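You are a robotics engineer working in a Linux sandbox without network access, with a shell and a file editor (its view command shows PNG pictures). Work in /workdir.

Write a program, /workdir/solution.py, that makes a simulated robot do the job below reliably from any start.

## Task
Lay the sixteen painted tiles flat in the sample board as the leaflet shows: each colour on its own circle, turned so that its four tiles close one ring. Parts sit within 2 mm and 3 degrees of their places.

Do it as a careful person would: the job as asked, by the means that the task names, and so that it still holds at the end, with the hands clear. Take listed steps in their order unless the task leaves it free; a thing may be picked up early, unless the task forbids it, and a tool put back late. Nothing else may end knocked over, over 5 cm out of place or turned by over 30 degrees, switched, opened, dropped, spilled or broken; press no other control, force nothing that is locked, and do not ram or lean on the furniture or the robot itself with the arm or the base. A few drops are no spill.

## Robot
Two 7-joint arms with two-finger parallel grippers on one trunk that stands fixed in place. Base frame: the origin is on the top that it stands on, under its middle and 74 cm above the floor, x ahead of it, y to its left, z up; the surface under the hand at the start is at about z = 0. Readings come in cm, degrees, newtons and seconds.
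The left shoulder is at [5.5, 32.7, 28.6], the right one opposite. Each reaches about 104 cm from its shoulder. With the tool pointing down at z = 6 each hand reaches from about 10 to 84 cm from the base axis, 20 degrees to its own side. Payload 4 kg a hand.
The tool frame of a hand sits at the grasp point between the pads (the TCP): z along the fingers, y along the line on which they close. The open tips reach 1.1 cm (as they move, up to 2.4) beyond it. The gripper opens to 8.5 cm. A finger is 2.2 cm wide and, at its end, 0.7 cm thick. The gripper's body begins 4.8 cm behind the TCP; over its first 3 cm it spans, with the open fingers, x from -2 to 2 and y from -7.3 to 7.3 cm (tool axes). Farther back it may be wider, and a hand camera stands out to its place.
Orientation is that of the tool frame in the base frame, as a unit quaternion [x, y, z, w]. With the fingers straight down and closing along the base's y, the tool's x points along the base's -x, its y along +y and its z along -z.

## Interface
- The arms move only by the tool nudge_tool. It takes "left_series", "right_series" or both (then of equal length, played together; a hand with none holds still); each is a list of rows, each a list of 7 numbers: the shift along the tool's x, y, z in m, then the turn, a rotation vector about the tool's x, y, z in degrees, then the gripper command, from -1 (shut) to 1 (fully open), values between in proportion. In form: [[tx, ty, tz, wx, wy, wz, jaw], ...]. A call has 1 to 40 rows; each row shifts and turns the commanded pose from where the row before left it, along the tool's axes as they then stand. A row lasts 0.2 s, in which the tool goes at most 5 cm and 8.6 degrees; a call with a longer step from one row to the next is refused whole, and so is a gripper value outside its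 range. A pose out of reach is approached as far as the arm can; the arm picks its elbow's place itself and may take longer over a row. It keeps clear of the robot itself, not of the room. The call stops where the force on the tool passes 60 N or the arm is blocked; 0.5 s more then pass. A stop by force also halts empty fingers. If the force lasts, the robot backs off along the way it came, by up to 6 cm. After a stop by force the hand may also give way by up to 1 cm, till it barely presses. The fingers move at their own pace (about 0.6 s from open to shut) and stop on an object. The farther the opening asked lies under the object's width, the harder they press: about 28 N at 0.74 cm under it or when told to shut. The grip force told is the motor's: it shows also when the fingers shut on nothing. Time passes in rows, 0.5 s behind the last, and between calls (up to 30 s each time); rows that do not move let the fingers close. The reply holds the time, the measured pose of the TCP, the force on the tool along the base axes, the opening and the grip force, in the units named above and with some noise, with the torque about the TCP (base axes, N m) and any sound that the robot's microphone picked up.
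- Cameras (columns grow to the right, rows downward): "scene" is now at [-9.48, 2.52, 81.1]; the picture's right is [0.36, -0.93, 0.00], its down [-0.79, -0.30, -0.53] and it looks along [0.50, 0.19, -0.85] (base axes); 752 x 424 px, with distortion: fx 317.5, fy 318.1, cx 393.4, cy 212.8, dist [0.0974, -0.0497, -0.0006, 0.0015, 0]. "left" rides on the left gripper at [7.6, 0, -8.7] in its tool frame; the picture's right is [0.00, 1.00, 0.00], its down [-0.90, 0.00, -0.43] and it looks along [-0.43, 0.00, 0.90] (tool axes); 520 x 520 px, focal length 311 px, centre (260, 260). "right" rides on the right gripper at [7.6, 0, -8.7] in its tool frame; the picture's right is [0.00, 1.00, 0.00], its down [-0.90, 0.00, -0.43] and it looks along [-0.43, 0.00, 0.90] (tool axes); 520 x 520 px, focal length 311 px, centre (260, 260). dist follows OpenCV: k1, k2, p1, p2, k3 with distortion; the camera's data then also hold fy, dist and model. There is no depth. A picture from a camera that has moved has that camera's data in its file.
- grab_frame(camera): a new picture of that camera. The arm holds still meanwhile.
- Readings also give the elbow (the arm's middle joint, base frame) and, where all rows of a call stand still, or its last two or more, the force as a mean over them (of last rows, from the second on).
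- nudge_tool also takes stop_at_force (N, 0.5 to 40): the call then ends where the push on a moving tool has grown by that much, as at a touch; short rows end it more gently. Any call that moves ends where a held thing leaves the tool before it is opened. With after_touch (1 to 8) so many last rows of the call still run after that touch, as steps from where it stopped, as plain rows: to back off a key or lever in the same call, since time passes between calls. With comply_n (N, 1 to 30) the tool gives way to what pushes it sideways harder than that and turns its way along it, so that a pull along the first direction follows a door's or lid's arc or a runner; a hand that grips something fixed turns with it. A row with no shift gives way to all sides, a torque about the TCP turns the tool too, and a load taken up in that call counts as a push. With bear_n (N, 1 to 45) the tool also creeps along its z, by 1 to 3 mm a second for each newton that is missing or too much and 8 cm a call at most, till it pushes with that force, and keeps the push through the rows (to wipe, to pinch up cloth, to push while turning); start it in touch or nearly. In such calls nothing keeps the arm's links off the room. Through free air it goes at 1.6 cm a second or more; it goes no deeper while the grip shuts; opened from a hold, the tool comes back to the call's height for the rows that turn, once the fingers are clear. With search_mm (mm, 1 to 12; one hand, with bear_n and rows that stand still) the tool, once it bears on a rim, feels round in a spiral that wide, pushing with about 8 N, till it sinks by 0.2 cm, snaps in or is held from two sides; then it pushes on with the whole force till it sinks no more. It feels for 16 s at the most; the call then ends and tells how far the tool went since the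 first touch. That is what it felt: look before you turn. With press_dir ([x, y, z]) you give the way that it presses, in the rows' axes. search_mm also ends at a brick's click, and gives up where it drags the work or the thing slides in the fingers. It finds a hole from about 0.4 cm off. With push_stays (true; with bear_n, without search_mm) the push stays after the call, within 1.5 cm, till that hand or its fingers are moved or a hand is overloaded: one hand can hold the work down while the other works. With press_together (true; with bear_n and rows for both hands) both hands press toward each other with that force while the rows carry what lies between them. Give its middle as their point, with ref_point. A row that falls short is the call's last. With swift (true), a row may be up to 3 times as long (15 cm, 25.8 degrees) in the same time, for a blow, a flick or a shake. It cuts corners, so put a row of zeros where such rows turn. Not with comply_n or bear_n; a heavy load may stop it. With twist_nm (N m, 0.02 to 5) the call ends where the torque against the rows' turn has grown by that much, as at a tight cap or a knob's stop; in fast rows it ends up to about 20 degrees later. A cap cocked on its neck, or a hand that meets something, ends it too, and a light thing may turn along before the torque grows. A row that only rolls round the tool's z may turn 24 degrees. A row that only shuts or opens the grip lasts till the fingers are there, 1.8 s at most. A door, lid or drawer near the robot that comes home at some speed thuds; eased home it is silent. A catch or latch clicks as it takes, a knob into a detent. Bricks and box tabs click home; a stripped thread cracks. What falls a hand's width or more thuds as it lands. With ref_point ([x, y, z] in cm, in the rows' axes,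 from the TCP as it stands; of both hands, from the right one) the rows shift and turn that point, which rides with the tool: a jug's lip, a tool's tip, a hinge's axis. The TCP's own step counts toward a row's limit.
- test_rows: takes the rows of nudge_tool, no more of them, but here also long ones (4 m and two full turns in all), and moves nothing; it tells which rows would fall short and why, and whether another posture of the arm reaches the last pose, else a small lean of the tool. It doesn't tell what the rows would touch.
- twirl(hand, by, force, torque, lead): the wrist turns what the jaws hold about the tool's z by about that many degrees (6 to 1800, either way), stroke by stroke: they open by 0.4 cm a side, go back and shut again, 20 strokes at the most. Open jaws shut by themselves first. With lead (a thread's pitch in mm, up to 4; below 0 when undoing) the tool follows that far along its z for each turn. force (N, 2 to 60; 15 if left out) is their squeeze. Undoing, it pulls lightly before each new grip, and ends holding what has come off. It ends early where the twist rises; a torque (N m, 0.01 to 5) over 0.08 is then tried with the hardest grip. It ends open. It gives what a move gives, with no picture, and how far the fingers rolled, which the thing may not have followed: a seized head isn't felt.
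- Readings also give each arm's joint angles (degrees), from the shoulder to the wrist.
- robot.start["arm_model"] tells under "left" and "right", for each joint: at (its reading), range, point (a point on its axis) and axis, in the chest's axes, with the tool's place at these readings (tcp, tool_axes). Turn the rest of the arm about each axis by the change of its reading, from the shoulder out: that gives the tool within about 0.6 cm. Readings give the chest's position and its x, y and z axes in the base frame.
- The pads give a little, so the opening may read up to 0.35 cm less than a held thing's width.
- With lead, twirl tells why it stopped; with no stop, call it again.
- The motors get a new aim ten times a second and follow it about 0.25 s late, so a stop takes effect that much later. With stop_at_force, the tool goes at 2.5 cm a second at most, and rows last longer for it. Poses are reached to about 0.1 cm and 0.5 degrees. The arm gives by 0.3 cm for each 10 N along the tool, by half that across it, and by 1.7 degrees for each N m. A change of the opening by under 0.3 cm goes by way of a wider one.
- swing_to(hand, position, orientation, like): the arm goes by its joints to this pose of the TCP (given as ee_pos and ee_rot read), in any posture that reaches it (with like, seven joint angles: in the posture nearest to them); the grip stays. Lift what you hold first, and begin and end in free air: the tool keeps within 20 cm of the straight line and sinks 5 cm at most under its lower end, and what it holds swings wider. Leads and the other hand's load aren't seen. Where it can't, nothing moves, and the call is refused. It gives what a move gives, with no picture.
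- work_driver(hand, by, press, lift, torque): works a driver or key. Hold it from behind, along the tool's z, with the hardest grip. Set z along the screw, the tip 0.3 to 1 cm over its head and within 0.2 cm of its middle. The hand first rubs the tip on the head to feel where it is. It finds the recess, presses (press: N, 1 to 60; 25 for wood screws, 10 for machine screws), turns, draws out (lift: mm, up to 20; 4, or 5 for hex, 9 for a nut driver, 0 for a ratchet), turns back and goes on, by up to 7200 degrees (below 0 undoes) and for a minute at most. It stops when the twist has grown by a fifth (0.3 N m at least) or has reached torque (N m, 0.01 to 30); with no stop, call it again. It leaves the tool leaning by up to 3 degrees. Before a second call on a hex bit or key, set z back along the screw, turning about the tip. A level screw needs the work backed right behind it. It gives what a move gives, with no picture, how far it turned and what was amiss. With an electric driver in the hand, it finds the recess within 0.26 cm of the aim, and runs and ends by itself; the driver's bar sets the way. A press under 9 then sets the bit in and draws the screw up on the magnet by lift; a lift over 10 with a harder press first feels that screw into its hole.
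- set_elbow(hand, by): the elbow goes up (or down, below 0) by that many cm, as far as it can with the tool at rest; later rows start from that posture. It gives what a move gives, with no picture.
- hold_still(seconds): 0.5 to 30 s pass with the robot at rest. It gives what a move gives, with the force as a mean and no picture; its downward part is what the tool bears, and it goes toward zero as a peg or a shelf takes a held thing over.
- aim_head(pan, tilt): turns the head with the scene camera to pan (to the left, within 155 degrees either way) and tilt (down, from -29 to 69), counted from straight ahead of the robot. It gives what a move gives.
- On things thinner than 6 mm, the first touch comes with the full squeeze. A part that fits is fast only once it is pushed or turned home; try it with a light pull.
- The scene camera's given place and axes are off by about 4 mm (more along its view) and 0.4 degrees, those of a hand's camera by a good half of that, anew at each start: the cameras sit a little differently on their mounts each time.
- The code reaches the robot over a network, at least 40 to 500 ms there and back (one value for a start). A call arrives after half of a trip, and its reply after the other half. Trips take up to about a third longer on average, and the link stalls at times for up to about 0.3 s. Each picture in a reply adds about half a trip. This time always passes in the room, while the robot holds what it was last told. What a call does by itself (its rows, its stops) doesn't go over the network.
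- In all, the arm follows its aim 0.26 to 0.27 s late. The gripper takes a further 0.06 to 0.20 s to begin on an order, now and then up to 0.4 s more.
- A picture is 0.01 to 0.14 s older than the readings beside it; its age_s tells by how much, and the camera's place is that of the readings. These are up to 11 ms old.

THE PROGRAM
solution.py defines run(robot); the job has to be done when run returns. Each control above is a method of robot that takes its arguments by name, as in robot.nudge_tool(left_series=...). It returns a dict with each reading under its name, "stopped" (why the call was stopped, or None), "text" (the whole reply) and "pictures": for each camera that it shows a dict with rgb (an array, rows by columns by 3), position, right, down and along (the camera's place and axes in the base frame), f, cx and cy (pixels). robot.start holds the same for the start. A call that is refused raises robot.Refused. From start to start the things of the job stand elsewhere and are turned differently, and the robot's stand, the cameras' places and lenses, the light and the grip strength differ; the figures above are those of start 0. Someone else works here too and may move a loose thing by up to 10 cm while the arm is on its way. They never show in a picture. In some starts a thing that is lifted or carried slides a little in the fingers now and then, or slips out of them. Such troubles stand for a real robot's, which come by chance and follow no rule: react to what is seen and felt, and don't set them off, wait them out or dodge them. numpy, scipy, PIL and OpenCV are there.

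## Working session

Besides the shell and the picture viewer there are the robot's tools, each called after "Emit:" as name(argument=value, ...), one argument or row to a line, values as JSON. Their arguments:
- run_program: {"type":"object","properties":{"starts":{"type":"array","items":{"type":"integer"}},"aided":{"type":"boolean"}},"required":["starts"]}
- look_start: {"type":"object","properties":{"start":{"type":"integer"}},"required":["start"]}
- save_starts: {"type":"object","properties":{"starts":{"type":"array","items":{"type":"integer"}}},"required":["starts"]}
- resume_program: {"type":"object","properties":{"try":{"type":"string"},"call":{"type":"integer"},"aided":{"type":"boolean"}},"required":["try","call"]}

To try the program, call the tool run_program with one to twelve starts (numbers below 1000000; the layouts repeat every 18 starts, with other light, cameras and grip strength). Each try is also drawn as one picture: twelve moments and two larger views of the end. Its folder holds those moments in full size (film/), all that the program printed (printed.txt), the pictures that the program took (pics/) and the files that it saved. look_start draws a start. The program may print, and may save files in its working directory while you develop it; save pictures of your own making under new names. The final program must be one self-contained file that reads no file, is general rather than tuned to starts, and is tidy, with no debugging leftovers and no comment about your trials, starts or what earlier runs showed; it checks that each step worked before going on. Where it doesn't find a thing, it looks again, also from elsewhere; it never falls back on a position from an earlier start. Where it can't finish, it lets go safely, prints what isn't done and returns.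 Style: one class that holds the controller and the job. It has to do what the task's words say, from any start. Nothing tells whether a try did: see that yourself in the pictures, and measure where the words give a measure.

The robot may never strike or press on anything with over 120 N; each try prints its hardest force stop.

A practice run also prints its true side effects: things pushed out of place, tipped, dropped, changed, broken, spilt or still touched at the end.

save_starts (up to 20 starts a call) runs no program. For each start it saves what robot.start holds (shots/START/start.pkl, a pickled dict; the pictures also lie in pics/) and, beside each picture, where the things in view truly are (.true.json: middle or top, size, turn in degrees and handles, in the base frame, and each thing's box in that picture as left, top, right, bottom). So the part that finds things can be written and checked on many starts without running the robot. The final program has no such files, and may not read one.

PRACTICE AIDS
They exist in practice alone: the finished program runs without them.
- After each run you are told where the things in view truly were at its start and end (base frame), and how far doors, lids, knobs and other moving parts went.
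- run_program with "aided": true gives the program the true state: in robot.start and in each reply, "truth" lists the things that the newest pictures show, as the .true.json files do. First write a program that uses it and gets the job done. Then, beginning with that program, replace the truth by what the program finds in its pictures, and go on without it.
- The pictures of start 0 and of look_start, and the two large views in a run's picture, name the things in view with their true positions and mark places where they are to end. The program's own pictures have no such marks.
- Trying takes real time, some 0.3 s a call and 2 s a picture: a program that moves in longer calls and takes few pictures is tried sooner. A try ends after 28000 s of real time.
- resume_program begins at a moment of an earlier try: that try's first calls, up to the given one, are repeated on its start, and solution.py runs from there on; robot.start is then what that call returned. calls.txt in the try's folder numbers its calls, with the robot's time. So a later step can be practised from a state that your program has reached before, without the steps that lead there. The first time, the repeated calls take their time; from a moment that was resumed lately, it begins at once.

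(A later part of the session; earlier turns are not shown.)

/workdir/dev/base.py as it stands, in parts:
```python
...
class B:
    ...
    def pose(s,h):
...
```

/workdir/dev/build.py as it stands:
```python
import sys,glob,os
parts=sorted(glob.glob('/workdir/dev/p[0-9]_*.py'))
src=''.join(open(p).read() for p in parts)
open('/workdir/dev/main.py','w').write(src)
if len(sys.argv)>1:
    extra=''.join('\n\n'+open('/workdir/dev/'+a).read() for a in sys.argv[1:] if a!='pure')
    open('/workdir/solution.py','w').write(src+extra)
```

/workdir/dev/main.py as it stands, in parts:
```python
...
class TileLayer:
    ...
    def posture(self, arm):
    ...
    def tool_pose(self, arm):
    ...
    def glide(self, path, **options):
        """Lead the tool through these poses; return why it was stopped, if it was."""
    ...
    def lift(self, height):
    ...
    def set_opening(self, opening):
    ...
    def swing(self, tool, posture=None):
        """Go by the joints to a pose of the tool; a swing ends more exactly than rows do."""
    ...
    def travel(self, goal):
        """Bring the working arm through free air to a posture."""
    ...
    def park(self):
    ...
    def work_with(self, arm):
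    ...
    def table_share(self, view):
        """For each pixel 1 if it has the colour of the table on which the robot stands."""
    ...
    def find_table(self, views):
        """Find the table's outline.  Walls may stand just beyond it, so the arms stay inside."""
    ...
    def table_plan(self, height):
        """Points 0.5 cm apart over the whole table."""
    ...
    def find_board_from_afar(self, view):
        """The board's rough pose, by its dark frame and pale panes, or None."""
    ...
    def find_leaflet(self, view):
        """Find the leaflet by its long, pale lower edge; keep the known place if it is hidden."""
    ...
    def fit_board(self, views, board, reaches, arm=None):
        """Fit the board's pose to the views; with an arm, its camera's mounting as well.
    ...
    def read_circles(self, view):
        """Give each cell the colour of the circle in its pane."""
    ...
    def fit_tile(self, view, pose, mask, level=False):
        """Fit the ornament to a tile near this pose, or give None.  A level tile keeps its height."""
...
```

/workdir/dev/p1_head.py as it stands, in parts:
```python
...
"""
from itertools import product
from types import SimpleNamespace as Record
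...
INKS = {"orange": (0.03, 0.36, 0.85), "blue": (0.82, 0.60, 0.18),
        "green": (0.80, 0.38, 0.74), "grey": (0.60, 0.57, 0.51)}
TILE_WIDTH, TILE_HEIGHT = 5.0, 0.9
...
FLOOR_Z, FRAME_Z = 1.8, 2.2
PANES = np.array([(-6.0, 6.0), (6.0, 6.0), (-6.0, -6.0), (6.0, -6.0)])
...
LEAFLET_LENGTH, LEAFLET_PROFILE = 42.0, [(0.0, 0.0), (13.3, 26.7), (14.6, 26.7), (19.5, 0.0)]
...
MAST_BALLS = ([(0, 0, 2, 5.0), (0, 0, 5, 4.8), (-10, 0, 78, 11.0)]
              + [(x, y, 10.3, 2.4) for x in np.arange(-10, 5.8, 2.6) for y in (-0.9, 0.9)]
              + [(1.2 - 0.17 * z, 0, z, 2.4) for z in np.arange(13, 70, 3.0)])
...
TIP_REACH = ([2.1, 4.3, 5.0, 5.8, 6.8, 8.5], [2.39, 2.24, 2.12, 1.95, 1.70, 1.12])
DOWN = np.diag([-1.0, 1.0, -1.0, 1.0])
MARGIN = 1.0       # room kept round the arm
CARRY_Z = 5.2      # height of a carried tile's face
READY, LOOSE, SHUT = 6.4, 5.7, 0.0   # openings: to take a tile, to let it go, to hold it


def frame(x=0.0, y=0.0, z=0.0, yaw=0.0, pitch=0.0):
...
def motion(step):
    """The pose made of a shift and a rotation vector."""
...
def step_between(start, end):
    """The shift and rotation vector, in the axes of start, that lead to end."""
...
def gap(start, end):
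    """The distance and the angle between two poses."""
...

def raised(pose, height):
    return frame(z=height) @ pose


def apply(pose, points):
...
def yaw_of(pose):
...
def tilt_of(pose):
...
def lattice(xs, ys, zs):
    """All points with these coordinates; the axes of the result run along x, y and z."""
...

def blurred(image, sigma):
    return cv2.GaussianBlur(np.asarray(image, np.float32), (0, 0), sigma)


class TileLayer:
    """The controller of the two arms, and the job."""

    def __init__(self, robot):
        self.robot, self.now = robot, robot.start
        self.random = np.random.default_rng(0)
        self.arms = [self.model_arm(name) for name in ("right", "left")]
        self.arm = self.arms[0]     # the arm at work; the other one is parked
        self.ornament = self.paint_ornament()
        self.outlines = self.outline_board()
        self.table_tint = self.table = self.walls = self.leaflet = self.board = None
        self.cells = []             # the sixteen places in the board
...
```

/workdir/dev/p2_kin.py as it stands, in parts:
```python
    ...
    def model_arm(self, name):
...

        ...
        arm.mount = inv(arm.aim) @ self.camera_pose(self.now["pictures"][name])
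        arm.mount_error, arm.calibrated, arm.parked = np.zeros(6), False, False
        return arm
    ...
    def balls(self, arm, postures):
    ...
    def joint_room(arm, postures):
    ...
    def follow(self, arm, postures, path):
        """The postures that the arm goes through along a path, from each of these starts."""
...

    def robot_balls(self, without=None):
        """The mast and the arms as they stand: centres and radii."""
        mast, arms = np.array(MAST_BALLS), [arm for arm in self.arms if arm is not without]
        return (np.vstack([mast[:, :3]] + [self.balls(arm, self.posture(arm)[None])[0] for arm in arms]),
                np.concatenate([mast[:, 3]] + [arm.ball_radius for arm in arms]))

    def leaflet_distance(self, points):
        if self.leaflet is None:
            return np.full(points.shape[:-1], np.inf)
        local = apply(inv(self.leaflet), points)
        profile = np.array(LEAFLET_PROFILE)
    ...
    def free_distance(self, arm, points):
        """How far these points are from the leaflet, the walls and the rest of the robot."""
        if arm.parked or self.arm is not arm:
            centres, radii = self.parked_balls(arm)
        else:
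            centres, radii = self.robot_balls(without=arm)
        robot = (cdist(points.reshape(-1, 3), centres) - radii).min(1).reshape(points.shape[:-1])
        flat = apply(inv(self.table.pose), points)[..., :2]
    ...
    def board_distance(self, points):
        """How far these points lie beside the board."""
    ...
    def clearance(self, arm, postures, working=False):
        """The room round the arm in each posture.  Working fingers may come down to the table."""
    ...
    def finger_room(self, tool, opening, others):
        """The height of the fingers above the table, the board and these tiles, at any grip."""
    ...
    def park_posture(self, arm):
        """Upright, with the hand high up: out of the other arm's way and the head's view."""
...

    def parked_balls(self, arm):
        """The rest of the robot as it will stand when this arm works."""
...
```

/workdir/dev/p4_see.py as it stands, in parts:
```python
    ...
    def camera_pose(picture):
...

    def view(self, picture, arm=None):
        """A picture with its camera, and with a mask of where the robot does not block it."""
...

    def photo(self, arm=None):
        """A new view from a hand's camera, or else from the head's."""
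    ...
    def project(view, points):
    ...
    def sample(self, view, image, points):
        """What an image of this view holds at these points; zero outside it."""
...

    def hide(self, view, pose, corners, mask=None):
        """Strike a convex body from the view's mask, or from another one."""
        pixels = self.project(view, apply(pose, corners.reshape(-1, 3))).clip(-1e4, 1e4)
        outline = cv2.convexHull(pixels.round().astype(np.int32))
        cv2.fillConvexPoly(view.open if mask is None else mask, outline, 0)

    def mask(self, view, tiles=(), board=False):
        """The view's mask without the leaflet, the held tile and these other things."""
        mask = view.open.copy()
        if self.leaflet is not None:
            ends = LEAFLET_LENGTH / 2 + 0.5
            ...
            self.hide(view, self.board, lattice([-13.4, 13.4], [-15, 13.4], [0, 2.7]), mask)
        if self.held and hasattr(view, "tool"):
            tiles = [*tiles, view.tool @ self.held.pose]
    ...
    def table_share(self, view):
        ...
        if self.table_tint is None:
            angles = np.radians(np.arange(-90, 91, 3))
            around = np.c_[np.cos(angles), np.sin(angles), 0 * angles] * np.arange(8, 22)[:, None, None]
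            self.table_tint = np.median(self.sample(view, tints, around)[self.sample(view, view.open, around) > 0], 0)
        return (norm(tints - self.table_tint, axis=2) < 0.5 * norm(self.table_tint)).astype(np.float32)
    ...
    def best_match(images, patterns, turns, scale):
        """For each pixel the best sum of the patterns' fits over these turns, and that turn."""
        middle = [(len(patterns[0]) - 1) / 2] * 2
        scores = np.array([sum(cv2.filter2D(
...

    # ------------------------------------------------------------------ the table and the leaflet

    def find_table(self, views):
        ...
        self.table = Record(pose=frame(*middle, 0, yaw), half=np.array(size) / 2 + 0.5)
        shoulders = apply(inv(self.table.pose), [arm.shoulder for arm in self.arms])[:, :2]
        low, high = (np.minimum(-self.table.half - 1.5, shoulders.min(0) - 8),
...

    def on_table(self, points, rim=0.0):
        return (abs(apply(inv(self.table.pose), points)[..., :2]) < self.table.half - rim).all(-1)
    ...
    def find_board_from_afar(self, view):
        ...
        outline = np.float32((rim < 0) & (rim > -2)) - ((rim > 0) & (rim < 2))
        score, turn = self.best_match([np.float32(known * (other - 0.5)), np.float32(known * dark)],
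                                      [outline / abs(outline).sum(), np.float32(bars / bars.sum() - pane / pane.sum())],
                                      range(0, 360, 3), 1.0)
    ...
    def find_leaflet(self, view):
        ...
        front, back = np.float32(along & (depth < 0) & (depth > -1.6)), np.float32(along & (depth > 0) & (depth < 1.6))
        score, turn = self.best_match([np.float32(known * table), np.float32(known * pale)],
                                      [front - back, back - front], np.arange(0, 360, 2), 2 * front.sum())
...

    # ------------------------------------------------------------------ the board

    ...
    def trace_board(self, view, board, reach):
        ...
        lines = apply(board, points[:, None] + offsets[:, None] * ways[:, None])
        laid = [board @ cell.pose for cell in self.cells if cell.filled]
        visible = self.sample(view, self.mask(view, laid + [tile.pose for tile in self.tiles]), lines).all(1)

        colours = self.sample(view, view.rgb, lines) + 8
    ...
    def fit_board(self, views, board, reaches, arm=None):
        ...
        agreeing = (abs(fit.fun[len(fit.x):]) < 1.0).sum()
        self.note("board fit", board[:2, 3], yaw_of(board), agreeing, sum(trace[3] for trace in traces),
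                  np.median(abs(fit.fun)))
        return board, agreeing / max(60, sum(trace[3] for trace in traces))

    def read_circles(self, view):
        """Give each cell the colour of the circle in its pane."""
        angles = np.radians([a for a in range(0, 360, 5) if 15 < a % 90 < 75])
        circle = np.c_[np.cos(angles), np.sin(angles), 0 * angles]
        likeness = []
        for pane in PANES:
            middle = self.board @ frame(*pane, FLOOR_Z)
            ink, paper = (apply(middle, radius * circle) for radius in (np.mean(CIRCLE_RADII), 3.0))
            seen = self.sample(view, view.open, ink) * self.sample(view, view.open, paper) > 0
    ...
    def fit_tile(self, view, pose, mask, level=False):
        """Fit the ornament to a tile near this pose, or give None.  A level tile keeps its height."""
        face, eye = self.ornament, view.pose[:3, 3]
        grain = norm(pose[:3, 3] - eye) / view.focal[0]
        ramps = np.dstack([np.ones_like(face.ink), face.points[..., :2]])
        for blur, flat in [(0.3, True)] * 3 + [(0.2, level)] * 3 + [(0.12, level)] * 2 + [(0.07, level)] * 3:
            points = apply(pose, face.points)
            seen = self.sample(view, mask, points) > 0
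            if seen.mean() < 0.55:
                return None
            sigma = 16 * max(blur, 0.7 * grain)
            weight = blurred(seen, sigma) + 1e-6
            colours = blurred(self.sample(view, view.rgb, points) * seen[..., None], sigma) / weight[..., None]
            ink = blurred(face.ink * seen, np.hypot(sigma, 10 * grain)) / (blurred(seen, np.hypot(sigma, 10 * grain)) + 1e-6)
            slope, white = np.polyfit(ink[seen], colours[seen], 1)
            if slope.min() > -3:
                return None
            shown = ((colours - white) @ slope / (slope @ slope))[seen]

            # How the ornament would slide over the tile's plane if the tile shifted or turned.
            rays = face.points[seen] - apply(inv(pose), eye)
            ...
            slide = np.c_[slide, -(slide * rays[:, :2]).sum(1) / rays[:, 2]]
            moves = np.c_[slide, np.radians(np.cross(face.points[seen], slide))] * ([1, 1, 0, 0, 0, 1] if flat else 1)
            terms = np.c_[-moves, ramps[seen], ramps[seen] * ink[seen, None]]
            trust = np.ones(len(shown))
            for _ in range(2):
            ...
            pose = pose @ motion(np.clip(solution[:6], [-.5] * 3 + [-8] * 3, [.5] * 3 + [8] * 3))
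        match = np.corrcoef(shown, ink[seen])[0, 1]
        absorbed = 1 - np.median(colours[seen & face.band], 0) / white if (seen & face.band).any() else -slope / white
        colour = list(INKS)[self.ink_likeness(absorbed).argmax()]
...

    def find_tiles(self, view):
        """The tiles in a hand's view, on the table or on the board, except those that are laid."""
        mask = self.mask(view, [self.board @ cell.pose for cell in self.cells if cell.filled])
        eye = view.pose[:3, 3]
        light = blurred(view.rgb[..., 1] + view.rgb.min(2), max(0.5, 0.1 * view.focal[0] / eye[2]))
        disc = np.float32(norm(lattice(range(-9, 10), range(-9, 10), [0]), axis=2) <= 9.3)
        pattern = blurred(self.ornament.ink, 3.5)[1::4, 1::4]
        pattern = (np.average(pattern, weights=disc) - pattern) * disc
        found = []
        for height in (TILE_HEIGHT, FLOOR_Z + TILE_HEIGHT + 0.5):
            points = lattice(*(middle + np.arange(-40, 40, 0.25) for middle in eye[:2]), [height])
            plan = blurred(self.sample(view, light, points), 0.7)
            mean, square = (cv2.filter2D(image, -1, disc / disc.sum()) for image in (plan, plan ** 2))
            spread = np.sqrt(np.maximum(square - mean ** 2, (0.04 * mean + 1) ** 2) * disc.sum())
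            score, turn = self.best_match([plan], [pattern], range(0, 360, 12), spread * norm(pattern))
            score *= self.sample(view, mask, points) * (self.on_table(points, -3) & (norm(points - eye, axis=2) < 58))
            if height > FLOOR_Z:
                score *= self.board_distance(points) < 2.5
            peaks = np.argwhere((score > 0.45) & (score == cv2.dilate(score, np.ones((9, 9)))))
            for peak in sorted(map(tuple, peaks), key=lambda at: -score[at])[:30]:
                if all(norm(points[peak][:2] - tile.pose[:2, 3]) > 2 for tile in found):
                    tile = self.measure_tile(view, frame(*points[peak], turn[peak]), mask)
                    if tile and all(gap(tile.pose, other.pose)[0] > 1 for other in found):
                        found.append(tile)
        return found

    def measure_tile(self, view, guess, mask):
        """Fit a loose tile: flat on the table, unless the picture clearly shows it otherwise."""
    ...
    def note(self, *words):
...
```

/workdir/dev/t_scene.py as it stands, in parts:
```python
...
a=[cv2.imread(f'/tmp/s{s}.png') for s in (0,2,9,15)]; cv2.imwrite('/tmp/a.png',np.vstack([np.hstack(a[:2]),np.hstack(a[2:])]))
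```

```bash
cd /workdir; python3 - <<'EOF'
import re
def sub(path, old, new):
    s=open(path).read(); assert s.count(old)==1,(path,old,s.count(old)); open(path,'w').write(s.replace(old,new))
def between(path,a,b,new):
    s=open(path).read(); i=s.index(a); j=s.index(b,i) if b else len(s); open(path,'w').write(s[:i]+new+s[j:])
k='dev/p2_kin.py'
between(k,'    def robot_balls','    def leaflet_distance','''    def robot_balls(self, without=None):
        """The mast and the arms as centres and radii.  An arm parks before the other one moves."""
        mast, arms = np.array(MAST_BALLS), [arm for arm in self.arms if arm is not without]
        postures = [self.park_posture(arm) if without and arm is self.arm else self.posture(arm) for arm in arms]
        return (np.vstack([mast[:, :3]] + [self.balls(arm, q[None])[0] for arm, q in zip(arms, postures)]),
                np.concatenate([mast[:, 3]] + [arm.ball_radius for arm in arms]))

''')
sub(k,'''        if self.leaflet is None:
            return np.full(points.shape[:-1], np.inf)
''','''        if self.leaflet is None:    # until it is found, it may stand anywhere ahead
            return np.maximum(points[..., 2] - LEAFLET_PROFILE[1][1], 22 - points[..., 0])
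''')
sub(k,'''        if arm.parked or self.arm is not arm:
            centres, radii = self.parked_balls(arm)
        else:
            centres, radii = self.robot_balls(without=arm)
''','''        centres, radii = self.robot_balls(without=arm)
''')
between(k,'    def parked_balls',None,'''    def clear_postures(self, arm, tools, working=False):
        """The postures with room round the arm that reach these poses, each with its pose's index."""
        postures, index = self.postures(arm, tools)
        clear = self.clearance(arm, postures, working) > MARGIN
        return postures[clear], index[clear]

    def effort(self, arm, postures):
        """Roughly the seconds that it takes to get to each of these postures."""
        return abs(postures - self.posture(arm)).max(-1) / 15 + 20 * (arm is not self.arm)

''')
v='dev/p4_see.py'
between(v,'    def view(self','    def photo','''    def view(self, picture, arm=None, tool=None):
        """A picture with its camera, and with a mask of where the robot does not block it.

        With a tool pose, the camera is put where the hand would hold it then."""
        given = self.camera_pose(picture) if tool is None else tool @ arm.mount
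        view = Record(rgb=np.asarray(picture["rgb"], np.float32), given=given, pose=given, tool=None,
                      focal=np.array([picture["f"], picture.get("fy", picture["f"])]),
                      centre=np.array([picture["cx"], picture["cy"]]) - 0.5,
                      lens=np.array(picture.get("dist", np.zeros(5))))
        view.open = np.ones(view.rgb.shape[:2], np.uint8)
        if arm:
            view.pose, view.tool = given @ motion(arm.mount_error), given @ inv(arm.mount)
            width = self.now[arm.name + "_grip_width"]
            tip, half = np.interp(width, *TIP_REACH), width / 2
            self.hide(view, view.tool, lattice([-4, 3.9], [-4, 4], [-7.6]))
            for side in (-1, 1):
                finger = lattice([-1.2, 1.2], side * (half + np.array([-0.03, 0.9])), [tip + 0.1, tip - 4])
                joints = lattice([-2.0, 2.0], side * (half + np.array([-0.4, 3.6])), [tip - 3.6, -6.5])
                self.hide(view, view.tool, finger)
                self.hide(view, view.tool, joints)
        centres, radii = self.robot_balls(without=arm)
        for centre, radius in zip(apply(inv(view.pose), centres), radii):
            if centre[2] > radius:
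                self.hide(view, view.pose, centre + 1.1 * radius * circle(range(0, 360, 30))
                          @ np.linalg.svd(centre[None])[2][[1, 2, 0]])
        return view

''')
between(v,'    def hide(self','    def mask','''    def hide(self, view, pose, corners, mask=None):
        """Strike the part of a convex body that is before the camera from the view's mask, or another."""
        corners = apply(inv(view.pose) @ pose, corners.reshape(-1, 3))
        ahead, behind = corners[corners[:, 2] > 0.5], corners[corners[:, 2] <= 0.5]
        cuts = [a + (b - a) * (a[2] - 0.5) / (a[2] - b[2]) for a in ahead for b in behind]
        if len(ahead):
            pixels = self.project(view, apply(view.pose, [*ahead, *cuts]))
            cv2.fillConvexPoly(view.open if mask is None else mask, cv2.convexHull(np.int32(pixels.round())), 0)

''')
sub(v,'if self.held and hasattr(view, "tool"):','if self.held and view.tool is not None:')
sub(v,'''            angles = np.radians(np.arange(-90, 91, 3))
            around = np.c_[np.cos(angles), np.sin(angles), 0 * angles] * np.arange(8, 22)[:, None, None]
''','''            around = circle(range(-90, 91, 3)) * np.arange(8, 22)[:, None, None]
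''')
between(v,'        middle = [(len(patterns[0])','    # ------------------------------------------------------------------ the table','''        half = len(patterns[0]) // 2
        images = [np.pad(np.float32(image), half) for image in images]
        scores = np.array([sum(cv2.matchTemplate(
            image, cv2.warpAffine(np.float32(pattern), cv2.getRotationMatrix2D((half, half), turn, 1), pattern.shape),
            cv2.TM_CCORR) for image, pattern in zip(images, patterns)) for turn in turns])
        return scores.max(0) / scale, np.asarray(turns)[scores.argmax(0)]

''')
between(v,'        shoulders = apply(inv(self.table.pose)','    def on_table','''        centres, radii = (part[len(MAST_BALLS):] for part in self.robot_balls())
        taken = apply(inv(self.table.pose), centres)[:, :2]
        self.walls = (np.minimum(-self.table.half - 1.5, (taken - radii[:, None]).min(0) - MARGIN),
                      np.maximum(self.table.half + 1.5, (taken + radii[:, None]).max(0) + MARGIN))

''')
sub(v,'''[np.float32(known * (other - 0.5)), np.float32(known * dark)],
                                      [outline / abs(outline).sum(), np.float32(bars / bars.sum() - pane / pane.sum())],''','''[known * (other - 0.5), known * dark],
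                                      [outline / abs(outline).sum(), bars / bars.sum() - pane / pane.sum()],''')
between(v,'        score, turn = self.best_match([np.float32(known * table)','    # ------------------------------------------------------------------ the board','''        score, turn = self.best_match([known * table, known * pale], [front - back, back - front],
                                      np.arange(0, 360, 1.5), 2 * front.sum())
        best = np.unravel_index(score.argmax(), score.shape)
        as_known = 0 if self.leaflet is None else score[norm(points - self.leaflet[:3, 3], axis=2) < 1.5].max()
        self.note("leaflet score", score[best], as_known, points[best], turn[best])
        if score[best] > max(0.6, as_known + 0.15):
            self.leaflet = frame(*points[best], turn[best])

''')
sub(v,'''        self.note("board fit", board[:2, 3], yaw_of(board), agreeing, sum(trace[3] for trace in traces),
                  np.median(abs(fit.fun)))
        return board, agreeing / max(60, sum(trace[3] for trace in traces))''','''        self.note("board fit", board[:2, 3], yaw_of(board), agreeing, sum(t[3] for t in traces), np.median(abs(fit.fun)))
        return board, agreeing / max(60, sum(trace[3] for trace in traces))''')
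sub(v,'''        angles = np.radians([a for a in range(0, 360, 5) if 15 < a % 90 < 75])
        circle = np.c_[np.cos(angles), np.sin(angles), 0 * angles]
        likeness = []
''','''        arcs, likeness = circle([angle for angle in range(0, 360, 5) if 15 < angle % 90 < 75]), []
''')
sub(v,'radius * circle) for radius','radius * arcs) for radius')
between(v,'        face, eye = self.ornament','            # How the ornament','''        face, eye = self.ornament, view.pose[:3, 3]
        grain = norm(pose[:3, 3] - eye) / view.focal[0]
        ramps = np.dstack([np.ones_like(face.ink), face.points[..., :2]])
        for stage, blur in enumerate([0.3] * 3 + [0.2] * 3 + [0.12] * 2 + [0.07] * 3):
            seen = self.sample(view, mask, apply(pose, face.points)) > 0
            if seen.mean() < 0.55:
                return None
            sigma = 16 * max(blur, 0.7 * grain)
            colours = blurred(self.sample(view, view.rgb, apply(pose, face.points)), sigma, seen)
            ink = blurred(face.ink, np.hypot(sigma, 10 * grain), seen)
            slope, white = np.polyfit(ink[seen], colours[seen], 1)
            shown = ((colours - white) @ slope / (slope @ slope + 1e-6))[seen]
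            if slope.min() > -3 or (match := np.corrcoef(shown, ink[seen])[0, 1]) < (0.6 if stage > 2 else 0.2):
                return None

''')
sub(v,'''            moves = np.c_[slide, np.radians(np.cross(face.points[seen], slide))] * ([1, 1, 0, 0, 0, 1] if flat else 1)
''','''            moves = np.c_[slide, np.radians(np.cross(face.points[seen], slide))]
            moves[:, 2:5] *= stage > 2 and not level
''')
sub(v,'''        match = np.corrcoef(shown, ink[seen])[0, 1]
''','')
between(v,'    def find_tiles','    def measure_tile','''    def find_tiles(self, view):
        """The tiles in a hand's view, on the table or on the board, except those that are laid."""
        mask, eye = self.mask(view), view.pose[:3, 3]
        light = blurred(view.rgb[..., 1] + view.rgb.min(2), max(0.5, 0.1 * view.focal[0] / eye[2]))
        disc = np.float32(norm(lattice(range(-9, 10), range(-9, 10), [0]), axis=2) <= 9.3)
        pattern = blurred(self.ornament.ink, 3.5)[1::4, 1::4]
        pattern = (np.average(pattern, weights=disc) - pattern) * disc
        laid, found = self.laid(), []
        for height in (TILE_HEIGHT, FLOOR_Z + TILE_HEIGHT + 0.3):
            points = lattice(*(middle + np.arange(-42, 42, 0.25) for middle in eye[:2]), [height])
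            plan = blurred(self.sample(view, light, points), 0.7)
            mean, square = (self.best_match([image], [disc], [0], disc.sum())[0] for image in (plan, plan ** 2))
            spread = np.sqrt(np.maximum(square - mean ** 2, (0.04 * mean + 1) ** 2) * disc.sum())
            score, turn = self.best_match([plan], [pattern], range(0, 360, 12), spread * norm(pattern))
            score *= self.sample(view, mask, points) * (self.on_table(points, -3) & (norm(points - eye, axis=2) < 55))
            score *= (self.board_distance(points) < 1.5) == (height > FLOOR_Z)
            peaks = np.argwhere((score > 0.5) & (score == cv2.dilate(score, np.ones((13, 13)))))
            for peak in sorted(map(tuple, peaks), key=lambda at: -score[at])[:30]:
                guess = frame(*points[peak], turn[peak])
                if all(gap(guess, tile.pose)[0] > 3 for tile in found) and not any(near(guess, pose, 0.8, 15) for pose in laid):
                    tile = self.measure_tile(view, guess, mask)
                    if tile and not any(near(tile.pose, pose, 0.7, 15) for pose in laid + [t.pose for t in found]):
                        found.append(tile)
        return found

''')
sub(v,'''        laid = [board @ cell.pose for cell in self.cells if cell.filled]
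        visible = self.sample(view, self.mask(view, laid + [tile.pose for tile in self.tiles]), lines).all(1)
''','''        visible = self.sample(view, self.mask(view, self.laid() + [tile.pose for tile in self.tiles]), lines).all(1)
''')
h='dev/p1_head.py'
between(h,'def blurred','class TileLayer','''def circle(angles):
    return np.c_[np.cos(np.radians(angles)), np.sin(np.radians(angles)), np.zeros(len(angles))]


def blurred(image, sigma, valid=None):
    """The image smoothed; if a mask is given, from its valid pixels alone."""
    if valid is None:
        return cv2.GaussianBlur(np.asarray(image, np.float32), (0, 0), sigma)
    return (blurred((image.T * valid.T).T, sigma).T / (blurred(valid, sigma).T + 1e-6)).T


''')
sub(h,'''def raised(''','''def near(start, end, distance, angle):
    return np.less(gap(start, end), (distance, angle)).all()


def raised(''')
EOF
cat > dev/p5_job.py <<'EOF'

    def laid(self):
        return [self.board @ cell.pose for cell in self.cells if cell.filled]
EOF
python3 dev/build.py; python3 dev/t_hand.py 0 1 2 3 4 5| grep -v "^      [a-z]"; python3 dev/t_scene.py | tail -5
```

```text
0 right board [-0.03  0.43 -0.25] 0.89 (np.int64(718), np.int64(807), np.float64(0.22059471375393297)) 0.06
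    ['orange', 'blue', 'green', 'grey']
   found 4 of 8 3.13
      MISSED orange tile [76.1, -9.0, 0.5] 59
      MISSED green tile [76.2, -21.4, 0.5] 59
      MISSED grey tile [86.2, 3.0, 0.5] 69
      MISSED grey tile [66.9, 12.6, 0.5] 60
0 left board [-0.11 -0.02  0.21] 0.86 (np.int64(264), np.int64(308), np.float64(0.24532174107201754)) 0.05
    ['orange', 'blue', 'green', 'grey']
   found 0 of 1 1.18
      MISSED orange tile [77.8, 16.7, 0.5] 60
1 right board [ 0.06 -0.04 -0.01] 0.93 (np.int64(683), np.int64(732), np.float64(0.32283397955733784)) 0.06
    ['orange', 'blue', 'green', 'grey']
   found 2 of 5 2.53
      MISSED orange tile [77.5, -7.0, 0.5] 53
      MISSED orange tile [77.3, 1.7, 0.5] 54
      MISSED green tile [93.2, 7.9, 0.5] 68
1 left board [ 0.28 -0.17 -0.13] 0.98 (np.int64(792), np.int64(812), np.float64(0.19689072881105188)) 0.06
    ['orange', 'blue', 'green', 'grey']
   found 2 of 6 3.63
      MISSED blue tile [73.6, 12.7, 0.5] 59
      MISSED green tile [93.2, 7.9, 0.5] 74
      MISSED green tile [66.9, -12.2, 0.5] 63
      MISSED grey tile [78.0, 26.5, 0.5] 61
2 right board [ 0.06 -0.   -0.71] 0.98 (np.int64(692), np.int64(705), np.float64(0.34665491698050366)) 0.06
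    ['orange', 'blue', 'green', 'grey']
   found 6 of 7 3.98
      MISSED orange tile [21.1, -5.3, 0.5] 44
2 left board [ 0.13 -0.03 -0.2 ] 0.88 (np.int64(144), np.int64(163), np.float64(0.2974289849702332)) 0.06
    ['orange', 'blue', 'green', 'grey']
   found 3 of 3 1.32
3 right board [-0.15  0.33  0.23] 0.81 (np.int64(249), np.int64(308), np.float64(0.3810634660367683)) 0.06
    ['orange', 'blue', 'green', 'grey']
   found 3 of 4 1.17
      MISSED orange tile [92.2, -17.7, 0.5] 64
3 left board [-0.18 -0.43  0.18] 0.9 (np.int64(248), np.int64(275), np.float64(0.4429752697857373)) 0.06
    ['orange', 'blue', 'green', 'grey']
   found 0 of 1 1.36
      MISSED blue tile [75.3, 24.4, 0.5] 47
4 right board [ 0.09  0.11 -0.25] 0.92 (np.int64(628), np.int64(684), np.float64(0.1893807855097957)) 0.06
    ['orange', 'blue', 'green', 'grey']
   found 5 of 7 2.92
      MISSED orange tile [76.3, -27.4, 0.5] 56
      MISSED green tile [95.1, 4.4, 0.5] 74
4 left board [ 0.12  0.01 -0.37] 0.94 (np.int64(771), np.int64(816), np.float64(0.3264391467929675)) 0.06
    ['orange', 'blue', 'green', 'grey']
   found 3 of 6 2.28
      MISSED blue tile [85.8, 12.7, 0.5] 75
      MISSED green tile [70.2, 12.5, 0.5] 64
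      MISSED green tile [95.1, 4.4, 0.5] 84
5 right board [ 0.13 -0.06  0.14] 0.87 (np.int64(430), np.int64(497), np.float64(0.20658638747412233)) 0.05
    ['orange', 'blue', 'green', 'grey']
   found 5 of 6 2.38
      MISSED blue tile [86.2, -10.9, 0.5] 61
      MISSED green tile [69.6, 9.0, 0.5] 58
5 left board [-0.22 -0.18  0.18] 0.91 (np.int64(321), np.int64(354), np.float64(0.30029833554553786)) 0.05
    ['orange', 'blue', 'green', 'grey']
   found 1 of 2 1.38
      MISSED grey tile [72.6, 20.1, 0.5] 55
13 [ 0.4 -0. ] [-11.5 -39.5] [105.5  40.5] board err [-0.63  0.53  0.  ] [1.2, 0.7] leaflet (array([35.5, 20. ]), 0) 1.1
14 [ 0.44 -0.02] [-13.5 -39.5] [106.5  41.5] board err [ 0.25  0.21 -0.  ] [1.14, 0.64] leaflet (array([41.5, 21.5]), -3) 0.9
15 [ 0.38 -0.01] [ -8.5 -46.5] [70.5 72.5] board err [0.6  0.17 0.  ] [1.18, 1.0] leaflet (array([50.5, 15. ]), -90) 1.2
16 [ 0.4  -0.02] [-13.5 -38.5] [106.5  40.5] board err [ 0. -0.  0.] [1.31, 0.95] leaflet (array([48.5, 19.5]), 0) 0.9
17 [ 0.41 -0.03] [-14.1  -40.71] [107.7   41.18] board err [ 0.04 -0.01  0.  ] [1.26, 0.84] leaflet (array([47.9 , 20.79]), -3) 0.9
```

```bash
cd /workdir; rm dev/p5_job.py; python3 - <<'EOF'
def sub(path, old, new):
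    s=open(path).read(); assert s.count(old)==1,(path,old,s.count(old)); open(path,'w').write(s.replace(old,new))
h='dev/p1_head.py'
sub(h,'''READY, LOOSE, SHUT = 6.4, 5.7, 0.0   # openings: to take a tile, to let it go, to hold it
''','''WIDE, READY, LOOSE, SHUT = 8.5, 6.4, 5.7, 0.0   # openings: to take a tile, to let it go, to hold it
DEEP, PLAIN, SHALLOW = 0.7, 0.5, 0.36           # how far the finger tips reach down a tile's sides
''')
sub(h,'''        self.arm = self.arms[0]     # the arm at work; the other one is parked
''','''        self.arm = self.arms[0]     # the arm at work; the other one is parked
        self.layer = None           # the arm that lays the tiles; the other one only fetches
''')
sub('dev/p2_kin.py','arm.mount_error, arm.calibrated, arm.parked = np.zeros(6), False, False','arm.mount_error, arm.parked = np.zeros(6), False')
EOF
cat > dev/p5_plan.py <<'EOF'

    # ------------------------------------------------------------------ planning a tile's move

    @staticmethod
    def grip(quarter, lean, depth, shift=0.0):
        """The tool's pose in the frame of a tile that it holds.  It leans with its camera on top."""
        tool = frame(pitch=lean) @ DOWN
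        corners = apply(tool, lattice([-1.1, 1.1], [0], [np.interp(TILE_WIDTH - 0.15, *TIP_REACH)]))
        bite = np.interp(lean, [-28, 28], corners[::-1, 0])
        return frame(yaw=90 * quarter) @ frame(shift - bite, 0, -depth - corners[:, 2].min()) @ tool

    @staticmethod
    def backed_off(tool):
        """Where the hand comes from and goes back to, and from where it sees the tile."""
        return raised(tool @ frame(z=-4), 3.5)

    def laid(self):
        return [self.board @ cell.pose for cell in self.cells if cell.filled]

    def empty_cells(self, colour=None):
        return [cell for cell in self.cells if not cell.filled and colour in (None, cell.colour)]

    def next_cells(self, colour):
        """The cells to fill next.  The second tile goes beside the first, so that only the last is boxed in."""
        empty = self.empty_cells(colour)
        if len(empty) != 3:
            return empty
        first = next(cell for cell in self.cells if cell.filled and cell.colour == colour)
        return [cell for cell in empty if gap(first.pose, cell.pose)[1] < 135]

    def carry_path(self, take, grip, goal):
        """The tool's low way from taking a tile to holding it over its goal."""
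        lifted = raised(take, max(2.0, CARRY_Z - (take @ inv(grip))[2, 3]))
        return self.path(take, lifted, 1.2) + self.path(lifted, raised(goal, CARRY_Z - goal[2, 3]) @ grip)

    def plan_move(self, move):
        """Complete a move with the posture to begin it in; tell whether there is one."""
        arm, take, give = move.arm, move.tile.pose @ move.skew @ move.grip, move.goal @ move.grip
        carry = self.carry_path(take, move.grip, move.goal)
        room = self.free_distance(arm, (carry @ inv(move.grip))[:, :3, 3])
        if room.min() < min(0.8 * TILE_WIDTH, room[0] - 0.1):
            return False
        starts = self.clear_postures(arm, self.backed_off(take))[0]
        if not len(starts) or not len(self.clear_postures(arm, self.backed_off(give))[0]):
            return False
        course, able = self.follow(arm, starts, self.path(self.backed_off(take), take) + carry + [give]
                                   + self.path(give, self.backed_off(give)))
        course = course[able]
        room = self.clearance(arm, course.reshape(-1, 7), working=True).reshape(course.shape[:2]).min(1)
        room = np.minimum(room, self.joint_room(arm, course).min(1) / 5)
        if not (room > MARGIN).any():
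            return False
        costs = np.where(room > MARGIN, self.effort(arm, course[:, 0]) + 20 / room.clip(MARGIN, 4), np.inf)
        move.posture, move.cost = course[costs.argmin(), 0], move.cost + costs.min()
        return True

    def takeable(self, arm, tile, takes, openings):
        """The indices of those tool poses at which the arm can take the tile."""
        others = self.laid() + [other.pose for other in self.tiles if other is not tile]
        return [i for i in np.unique(self.clear_postures(arm, takes, working=True)[1])
                if self.finger_room(takes[i], openings[i], others) > 0.05]

    def plan_laying(self, tiles, choices=4):
        """The best of some moves that bring one of these tiles straight into a cell, or None."""
        ways, moves = list(product(range(4), (0, 15, -15, 30))), []
        for tile in tiles:
            depth = PLAIN if tile.pose[2, 3] < FLOOR_Z else SHALLOW
            takes = [tile.pose @ self.grip(*way, depth) for way in ways]
            for i, cell in product(self.takeable(self.layer, tile, takes, [READY] * len(ways)),
                                   self.next_cells(tile.colour)):
                goal = self.board @ cell.pose
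                boxed_in = self.finger_room(goal @ self.grip(*ways[i], PLAIN), LOOSE, self.laid()) < -0.2
                cost = 100 * boxed_in + abs(ways[i][1]) + gap(tile.pose, goal)[1] / 30
                moves.append(Record(arm=self.layer, tile=tile, cell=cell, goal=goal, skew=np.eye(4), opening=READY,
                                    grip=self.grip(*ways[i], SHALLOW if boxed_in else depth), cost=cost))
        moves.sort(key=lambda move: move.cost)
        return min(islice(filter(self.plan_move, moves), choices), key=lambda move: move.cost, default=None)

    def free_places(self, tile):
        """Some places, nearest first, where a tile is out of the way and easy to take again."""
        spots = self.spots[np.argsort(norm(self.spots - tile.pose[:3, 3], axis=1))]
        reach = norm((spots - self.layer.shoulder)[:, :2], axis=1)
        free = (self.on_table(spots, 6) & (self.board_distance(spots) > 5.5) & (reach > 28) & (reach < 68)
                & (self.free_distance(self.layer, spots) > 8))
        for other in self.tiles:
            free &= (norm(spots - other.pose[:3, 3], axis=1) > 8.5) | (other is tile)
        places = []
        for spot in spots[free]:
            if all(norm(spot - place) > 7 for place in places):
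                places.append(spot)
        return places[:12]

    def plan_fetching(self, tiles):
        """A move that brings one of these tiles to where it can be laid from, or None."""
        ways, moves = list(product(range(4), (0, 15, -15, 30, -30, 45, 55, 63), (0, 1.2), (0, 14, -14, 26, -26))), []
        for tile, arm in product(tiles, self.arms):
            grips = [self.grip(quarter, lean, DEEP if tile.pose[2, 3] < FLOOR_Z else SHALLOW, shift)
                     for quarter, lean, shift, _ in ways]
            takes = [tile.pose @ frame(yaw=way[3]) @ grip for way, grip in zip(ways, grips)]
            openings, places = [WIDE if way[3] else READY for way in ways], self.free_places(tile)
            for i in self.takeable(arm, tile, takes, openings):
                _, lean, shift, skew = ways[i]
                cost = abs(lean) + 10 * shift + 4 * abs(skew) + 20 * (arm is not self.arm)
                moves += [Record(arm=arm, tile=tile, cell=None, grip=grips[i], skew=frame(yaw=skew), opening=openings[i],
                                 goal=frame(*place, yaw_of(tile.pose) + skew + turn), cost=cost + 6 * rank + abs(turn) / 4)
                          for (rank, place), turn in product(enumerate(places), (0, 35, -35, 80, -80))]
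        moves.sort(key=lambda move: move.cost)
        for move in filter(self.plan_move, moves[:2500]):
            move.tile.pose, now = move.goal, move.tile.pose
            onward = self.plan_laying([move.tile], choices=1)
            move.tile.pose = now
            if onward:
                return move
        return None
EOF
cat > dev/p6_look.py <<'EOF'

    # ------------------------------------------------------------------ keeping track of things

    def take_stock(self):
        """With the arms out of the way, find the board and the leaflet, and where tiles may lie."""
        for arm in sorted(self.arms, key=lambda arm: arm is not self.arm):
            self.work_with(arm)
            self.park()
        views = []
        for pan, tilt in ((0, 62), (30, 55), (-30, 55)):
            self.now = self.robot.aim_head(pan=pan, tilt=tilt)
            views.append(self.photo())
            self.find_table(views)
            board = self.find_board_from_afar(views[-1])
            if board is not None:
                self.board = board
                self.find_leaflet(views[-1])
                if self.leaflet is not None:
                    break
        else:
            raise RuntimeError("the board or the leaflet is not in sight")

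        points = self.table_plan(TILE_HEIGHT)
        known = self.sample(views[-1], self.mask(views[-1], board=True), points)
        other = np.uint8(known * (self.sample(views[-1], self.table_share(views[-1]), points) < 0.5))
        doubt = 0.002 + 0.03 * (1 - known) * (self.board_distance(points) > 0) + blurred(cv2.erode(other, np.ones((5, 5))), 1)
        room = self.on_table(points, 2.5) & (self.leaflet_distance(points) > 2)
        self.spots, self.doubt = (grid[::4, ::4][room[::4, ::4]] for grid in (points, doubt))
        self.tiles = []
        self.layer = self.layer or max(self.arms, key=self.ease_of_laying)
        self.measure_board()

    def ease_of_laying(self, arm):
        tools = [self.board @ frame(*1.4 * pane, FLOOR_Z + TILE_HEIGHT) @ self.grip(quarter, 0, PLAIN)
                 for pane, quarter in product(PANES, range(4))]
        return np.bincount(self.clear_postures(arm, tools, working=True)[1] // 4, minlength=4).min()

    @staticmethod
    def viewpoint(arm, target, yaw, lean, distance):
        """The tool's pose at which its camera looks at the target."""
        camera = frame(yaw=yaw, pitch=lean) @ DOWN @ arm.mount
        camera[:3, 3] = target - distance * camera[:3, 2]
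        return camera @ inv(arm.mount)

    def look_from(self, arm, tools):
        """Take a picture with the tool at the handiest of these poses; None if none is in reach."""
        postures = self.clear_postures(arm, tools)[0]
        if not len(postures):
            return None
        self.work_with(arm)
        self.travel(postures[(self.effort(arm, postures) + 20 / self.clearance(arm, postures).clip(0, 5)).argmin()])
        return self.photo(arm)

    def measure_board(self):
        """Measure the board from three sides, which also tells how the laying hand's camera sits."""
        arm, views = self.layer, []
        for _ in range(3):
            tools = [self.viewpoint(arm, self.board[:3, 3], yaw, lean, 29)
                     for yaw, lean in product(range(0, 360, 15), (10, 25, 40))]
            view = self.look_from(arm, [tool for tool in tools if all(gap(tool, seen.tool)[1] > 55 for seen in views)])
            if view:
                views.append(view)
        before, (board, share) = arm.mount_error, self.fit_board(views, self.board, (2.0, 1.0, 0.6))
        board, share = self.fit_board(views, board, (0.6, 0.4, 0.25, 0.25), arm)
        if share < 0.7:
            arm.mount_error = before
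            raise RuntimeError("the board is not where it seemed to be")
        self.board = board
        if not self.cells:
            self.read_circles(views[0])
        for view in views:
            self.notice(view)

    def covered(self, view):
        """The spots at which this view would show a tile well."""
        sights = self.spots - view.pose[:3, 3]
        corners = self.spots[:, None] + 3 * circle(range(0, 360, 45))
        return (self.sample(view, self.mask(view), corners).all(1)
                & (norm(sights, axis=1) < 46) & (norm(sights[:, :2], axis=1) < -1.1 * sights[:, 2]))

    def suspect(self, place, spread=7.0):
        """Note that a tile lies somewhere near a place."""
        self.doubt += np.exp(-0.5 * (norm(self.spots - place, axis=1) / spread) ** 2) * 3 / spread ** 2

    def notice(self, view):
        """Bring what is known of the tiles up to date with a hand's view."""
        found, covered = self.find_tiles(view), self.covered(view)
        self.doubt[covered] *= 0.03
        for tile in list(self.tiles):
            place = tile.pose[:3, 3]
            again = [new for new in found if norm(new.pose[:3, 3] - place) < 2.5]
            if again and again[0].grain > 1.3 * tile.grain and near(again[0].pose, tile.pose, 0.8, 8):
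                found = [new for new in found if new is not again[0]]
            elif again or covered[norm(self.spots - place, axis=1).argmin()]:
                self.forget(tile, spread=None if again else 5)
        for tile in found:
            cell = self.cell_under(tile)
            if cell and view.tool is not None and self.is_seated(tile, cell):
                cell.filled = True
            else:
                self.tiles.append(tile)
        self.note("tiles", len(self.tiles), "laid", len(self.laid()), [(t.colour, t.pose[:3, 3], yaw_of(t.pose), t.match) for t in found])

    def forget(self, tile, spread=None):
        self.tiles = [other for other in self.tiles if other is not tile]
        if spread:
            self.suspect(tile.pose[:3, 3], spread)

    def cell_under(self, tile):
        """The empty cell of its colour that a tile lies in or nearly in, or None."""
        return next((cell for cell in self.empty_cells(tile.colour)
                     if near(self.board @ cell.pose, tile.pose, 1.2, 20)), None)

    def is_seated(self, tile, cell):
        error = step_between(self.board @ cell.pose, tile.pose)
        self.note("seat", error, tile.grain, tile.match)
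        return tile.grain < 0.08 and norm(error[:2]) < 0.14 and abs(error[2]) < 0.12 and norm(error[3:]) < 2.2

    def look_around(self):
        """Take the picture that is likeliest to show a tile that is not yet known."""
        best, choice = 0, None
        targets = self.spots[self.random.choice(len(self.spots), 70, p=self.doubt / self.doubt.sum())]
        for arm in self.arms:
            tools = [self.viewpoint(arm, target, *self.random.uniform((0, 0, 26), (360, 65, 38))) for target in targets]
            postures, index = self.clear_postures(arm, tools)
            for i in np.unique(index):
                view = self.view(self.robot.start["pictures"][arm.name], arm, tools[i])
                worth = self.doubt[self.covered(view)].sum() / (8 + self.effort(arm, postures[index == i]).min())
                if worth > best:
                    best, choice = worth, (arm, [tools[i]])
        if choice:
            self.notice(self.look_from(*choice))
        self.doubt = self.doubt * 0.9 + 0.1 * self.doubt.mean()

    def find_missing_tiles(self):
        for _ in range(14):
            if len(self.tiles) >= len(self.empty_cells()):
                break
            self.look_around()
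EOF
cat > dev/p7_job.py <<'EOF'

    # ------------------------------------------------------------------ handling a tile

    def holding(self):
        return self.now[self.arm.name + "_grip_width"] > TILE_WIDTH - 1

    def check_board(self, view):
        """Follow the board in a close view of it."""
        board, share = self.fit_board([view], self.board, (0.5, 0.25, 0.2))
        if share < 0.5:
            raise RuntimeError("the board has been moved")
        self.board = board

    def pick(self, move):
        """Look at the tile from close by and take it; tell whether it is in the fingers."""
        self.work_with(move.arm)
        self.set_opening(move.opening)
        self.travel(move.posture)
        self.notice(self.photo(self.arm))
        tile = next((tile for tile in self.tiles if tile.colour == move.tile.colour
                     and near(tile.pose, move.tile.pose, 1.2, 8)), None)
        if not tile or not self.takeable(self.arm, tile, [tile.pose @ move.skew @ move.grip], [move.opening]):
            return False
        take = tile.pose @ move.skew @ move.grip
        self.swing(take)
        self.forget(tile, spread=2)
        self.held = Record(pose=inv(move.grip), way=[take])
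        self.set_opening(SHUT)
        return self.holding()

    def carry(self, move):
        """Carry the held tile to above its goal; tell whether it is still in the fingers."""
        path = self.carry_path(self.held.way[0], move.grip, move.goal)
        stop = self.glide(path + path[-1:] * 2)
        self.held.way += path[:1 + np.argmin([gap(pose, self.arm.aim)[0] for pose in path])]
        if stop and self.holding():
            self.glide([self.arm.aim] * 3)
            if self.holding():
                raise RuntimeError(f"carrying a tile was stopped: {stop}")
        return self.holding()

    def set_down(self, height):
        """Lower the held tile, by feel over this last height, and let it go."""
        onto_table = raised(self.arm.aim, TILE_HEIGHT - 0.2 - (self.arm.aim @ self.held.pose)[2, 3])
        if self.arm.aim[2, 3] > onto_table[2, 3] + height:
            self.glide(self.path(self.arm.aim, raised(onto_table, height), 1.0))
        self.glide(self.path(self.arm.aim, onto_table, 0.12), stop_at_force=4)
        self.release(WIDE if self.now[self.arm.name + "_grip_width"] > LOOSE else READY)

    def release(self, opening):
        self.set_opening(opening)
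        self.suspect((self.arm.aim @ self.held.pose)[:3, 3] * [1, 1, 0], 2)
        self.held = None
        self.glide(self.path(self.arm.aim, raised(self.arm.aim, 1.5), 0.75)
                   + self.path(raised(self.arm.aim, 1.5), self.backed_off(self.arm.aim)) + [self.backed_off(self.arm.aim)] * 2)

    def lay(self, cell):
        """Set the held tile into the cell, going by a picture that shows them both."""
        view = self.photo(self.arm)
        self.check_board(view)
        tile = self.fit_tile(view, view.tool @ self.held.pose, view.open)
        if not tile:
            raise RuntimeError("the tile in the fingers is not to be made out")
        self.note("in hand", step_between(self.held.pose, inv(view.tool) @ tile.pose), tile.match, self.now[self.arm.name + "_grip_width"])
        self.held.pose = inv(view.tool) @ tile.pose
        seated = self.board @ cell.pose @ inv(self.held.pose)
        height = max(0.06, 0.08 - self.finger_room(seated, LOOSE, self.laid()))
        self.swing(raised(seated, max(height, FRAME_Z - FLOOR_Z) + 0.2))
        self.note("poised", step_between(self.board @ cell.pose, self.tool_pose(self.arm) @ self.held.pose))
        self.swing(raised(seated, height))
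        self.note("lowered", height, step_between(self.board @ cell.pose, self.tool_pose(self.arm) @ self.held.pose), self.now[self.arm.name + "_contact_force"])
        self.release(LOOSE)

    def move_tile(self, move):
        self.note("move", move.arm.name, move.tile.colour, move.tile.pose[:3, 3], yaw_of(move.tile.pose), "to", move.goal[:3, 3], "lean", tilt_of(move.grip), "skew", yaw_of(move.skew), move.cost, move.posture)
        if self.pick(move) and self.carry(move):
            if move.cell:
                self.lay(move.cell)
            else:
                self.set_down(1.2)
        elif self.held:
            self.release(READY)
        else:
            return
        view = self.photo(self.arm)
        self.notice(view)

    # ------------------------------------------------------------------ the job

    def raise_hands(self):
        """Lift both hands straight up, clear of all that stands on the table."""
        for self.arm in self.arms:
            self.lift(max(0.0, 46 - self.arm.aim[2, 3]))
        self.now = self.robot.aim_head(pan=0, tilt=62)
        self.find_table([self.photo()])

    def lay_colour(self, colour):
        for _ in range(24):
            if not self.empty_cells(colour):
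                return
            self.find_missing_tiles()
            tiles = [tile for tile in self.tiles if tile.colour == colour]
            move = self.plan_laying(tiles) or self.plan_fetching(tiles)
            if not move:
                raise RuntimeError(f"no {colour} tile is within sight and reach")
            self.move_tile(move)
        raise RuntimeError(f"the {colour} tiles do not go into place")

    def let_go(self):
        """Bring a held tile back to where it was taken, and raise the hand."""
        if self.held and self.holding():
            self.glide([pose for pose in self.held.way[::-1] if (pose @ self.held.pose)[2, 3] > CARRY_Z - 0.5])
            self.set_down(CARRY_Z)
        elif self.held:
            self.release(READY)
        elif self.arm.aim[2, 3] < 10:
            self.lift(7)

    def work(self):
        self.raise_hands()
        for _ in range(1):
            try:
                self.take_stock()
                for colour in INKS:
                    self.lay_colour(colour)
                self.park()
                return
            except RuntimeError as trouble:
                print("Trouble:", trouble)
                self.let_go()
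        print("Not done:", ", ".join(f"{len(self.empty_cells(colour)) if self.cells else 4} {colour}" for colour in INKS), "tiles")


def run(robot):
    TileLayer(robot).work()
EOF
sed -i 's/^from itertools import product/from itertools import islice, product/' dev/p1_head.py
cat > dev/debug.py <<'EOF'
import time, pickle
np.set_printoptions(suppress=True, precision=2, linewidth=220)
def fmt(w):
    if isinstance(w, (float, np.floating)): return f"{w:.3f}"
    if isinstance(w, (list, tuple)): return "[" + " ".join(fmt(x) for x in w) + "]"
    return str(w)
class Debug(TileLayer):
    calls = 0
    def note(self, *words):
        print(f"{self.now['clock']:.0f}s/{time.time()-T0:.0f}r/{time.process_time()-P0:.0f}c #{self.calls}", *map(fmt, words), flush=True)
    def command(self, name, aim, **a):
        t=self.now['clock']; stop = super().command(name, aim, **a); self.calls += 1
        e = step_between(aim, self.tool_pose(self.arm))
        dq = abs(self.posture(self.arm) - a['like']).max() if 'like' in a else 0
        if VERBOSE or stop or dq > 2: self.note("  ", name, self.arm.name, aim[:3, 3], "err", e, "dq", dq, "dt", self.now['clock']-t, stop, self.now[self.arm.name+'_grip_width'], self.posture(self.arm).round())
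        return stop
    def photo(self, arm=None):
        self.calls += 1
        return super().photo(arm)
    def dump(self, name):
        pickle.dump(dict(start=self.robot.start, now=self.now, layer=self.layer and self.layer.name, errs=[a.mount_error for a in self.arms],
                         **{k: getattr(self, k) for k in "table table_tint walls leaflet board cells tiles spots doubt".split()}), open(name + '.pkl', 'wb'))
T0, P0, VERBOSE = time.time(), time.process_time(), True
def run(robot):
    L = Debug(robot)
    try: L.work()
    finally: L.dump('end')
EOF
cat > dev/x_survey.py <<'EOF'
def run(robot):
    L = Debug(robot)
    try:
        L.raise_hands(); L.take_stock(); L.note(L.layer.name, L.layer.mount_error, L.walls); L.find_missing_tiles()
        for t in L.tiles: L.note(t.colour, t.pose[:3,3], yaw_of(t.pose), t.match, t.grain)
    finally: L.dump('survey')
EOF
python3 dev/build.py debug.py x_survey.py; python3 -c "import solution"
```

```text
(no output)
```

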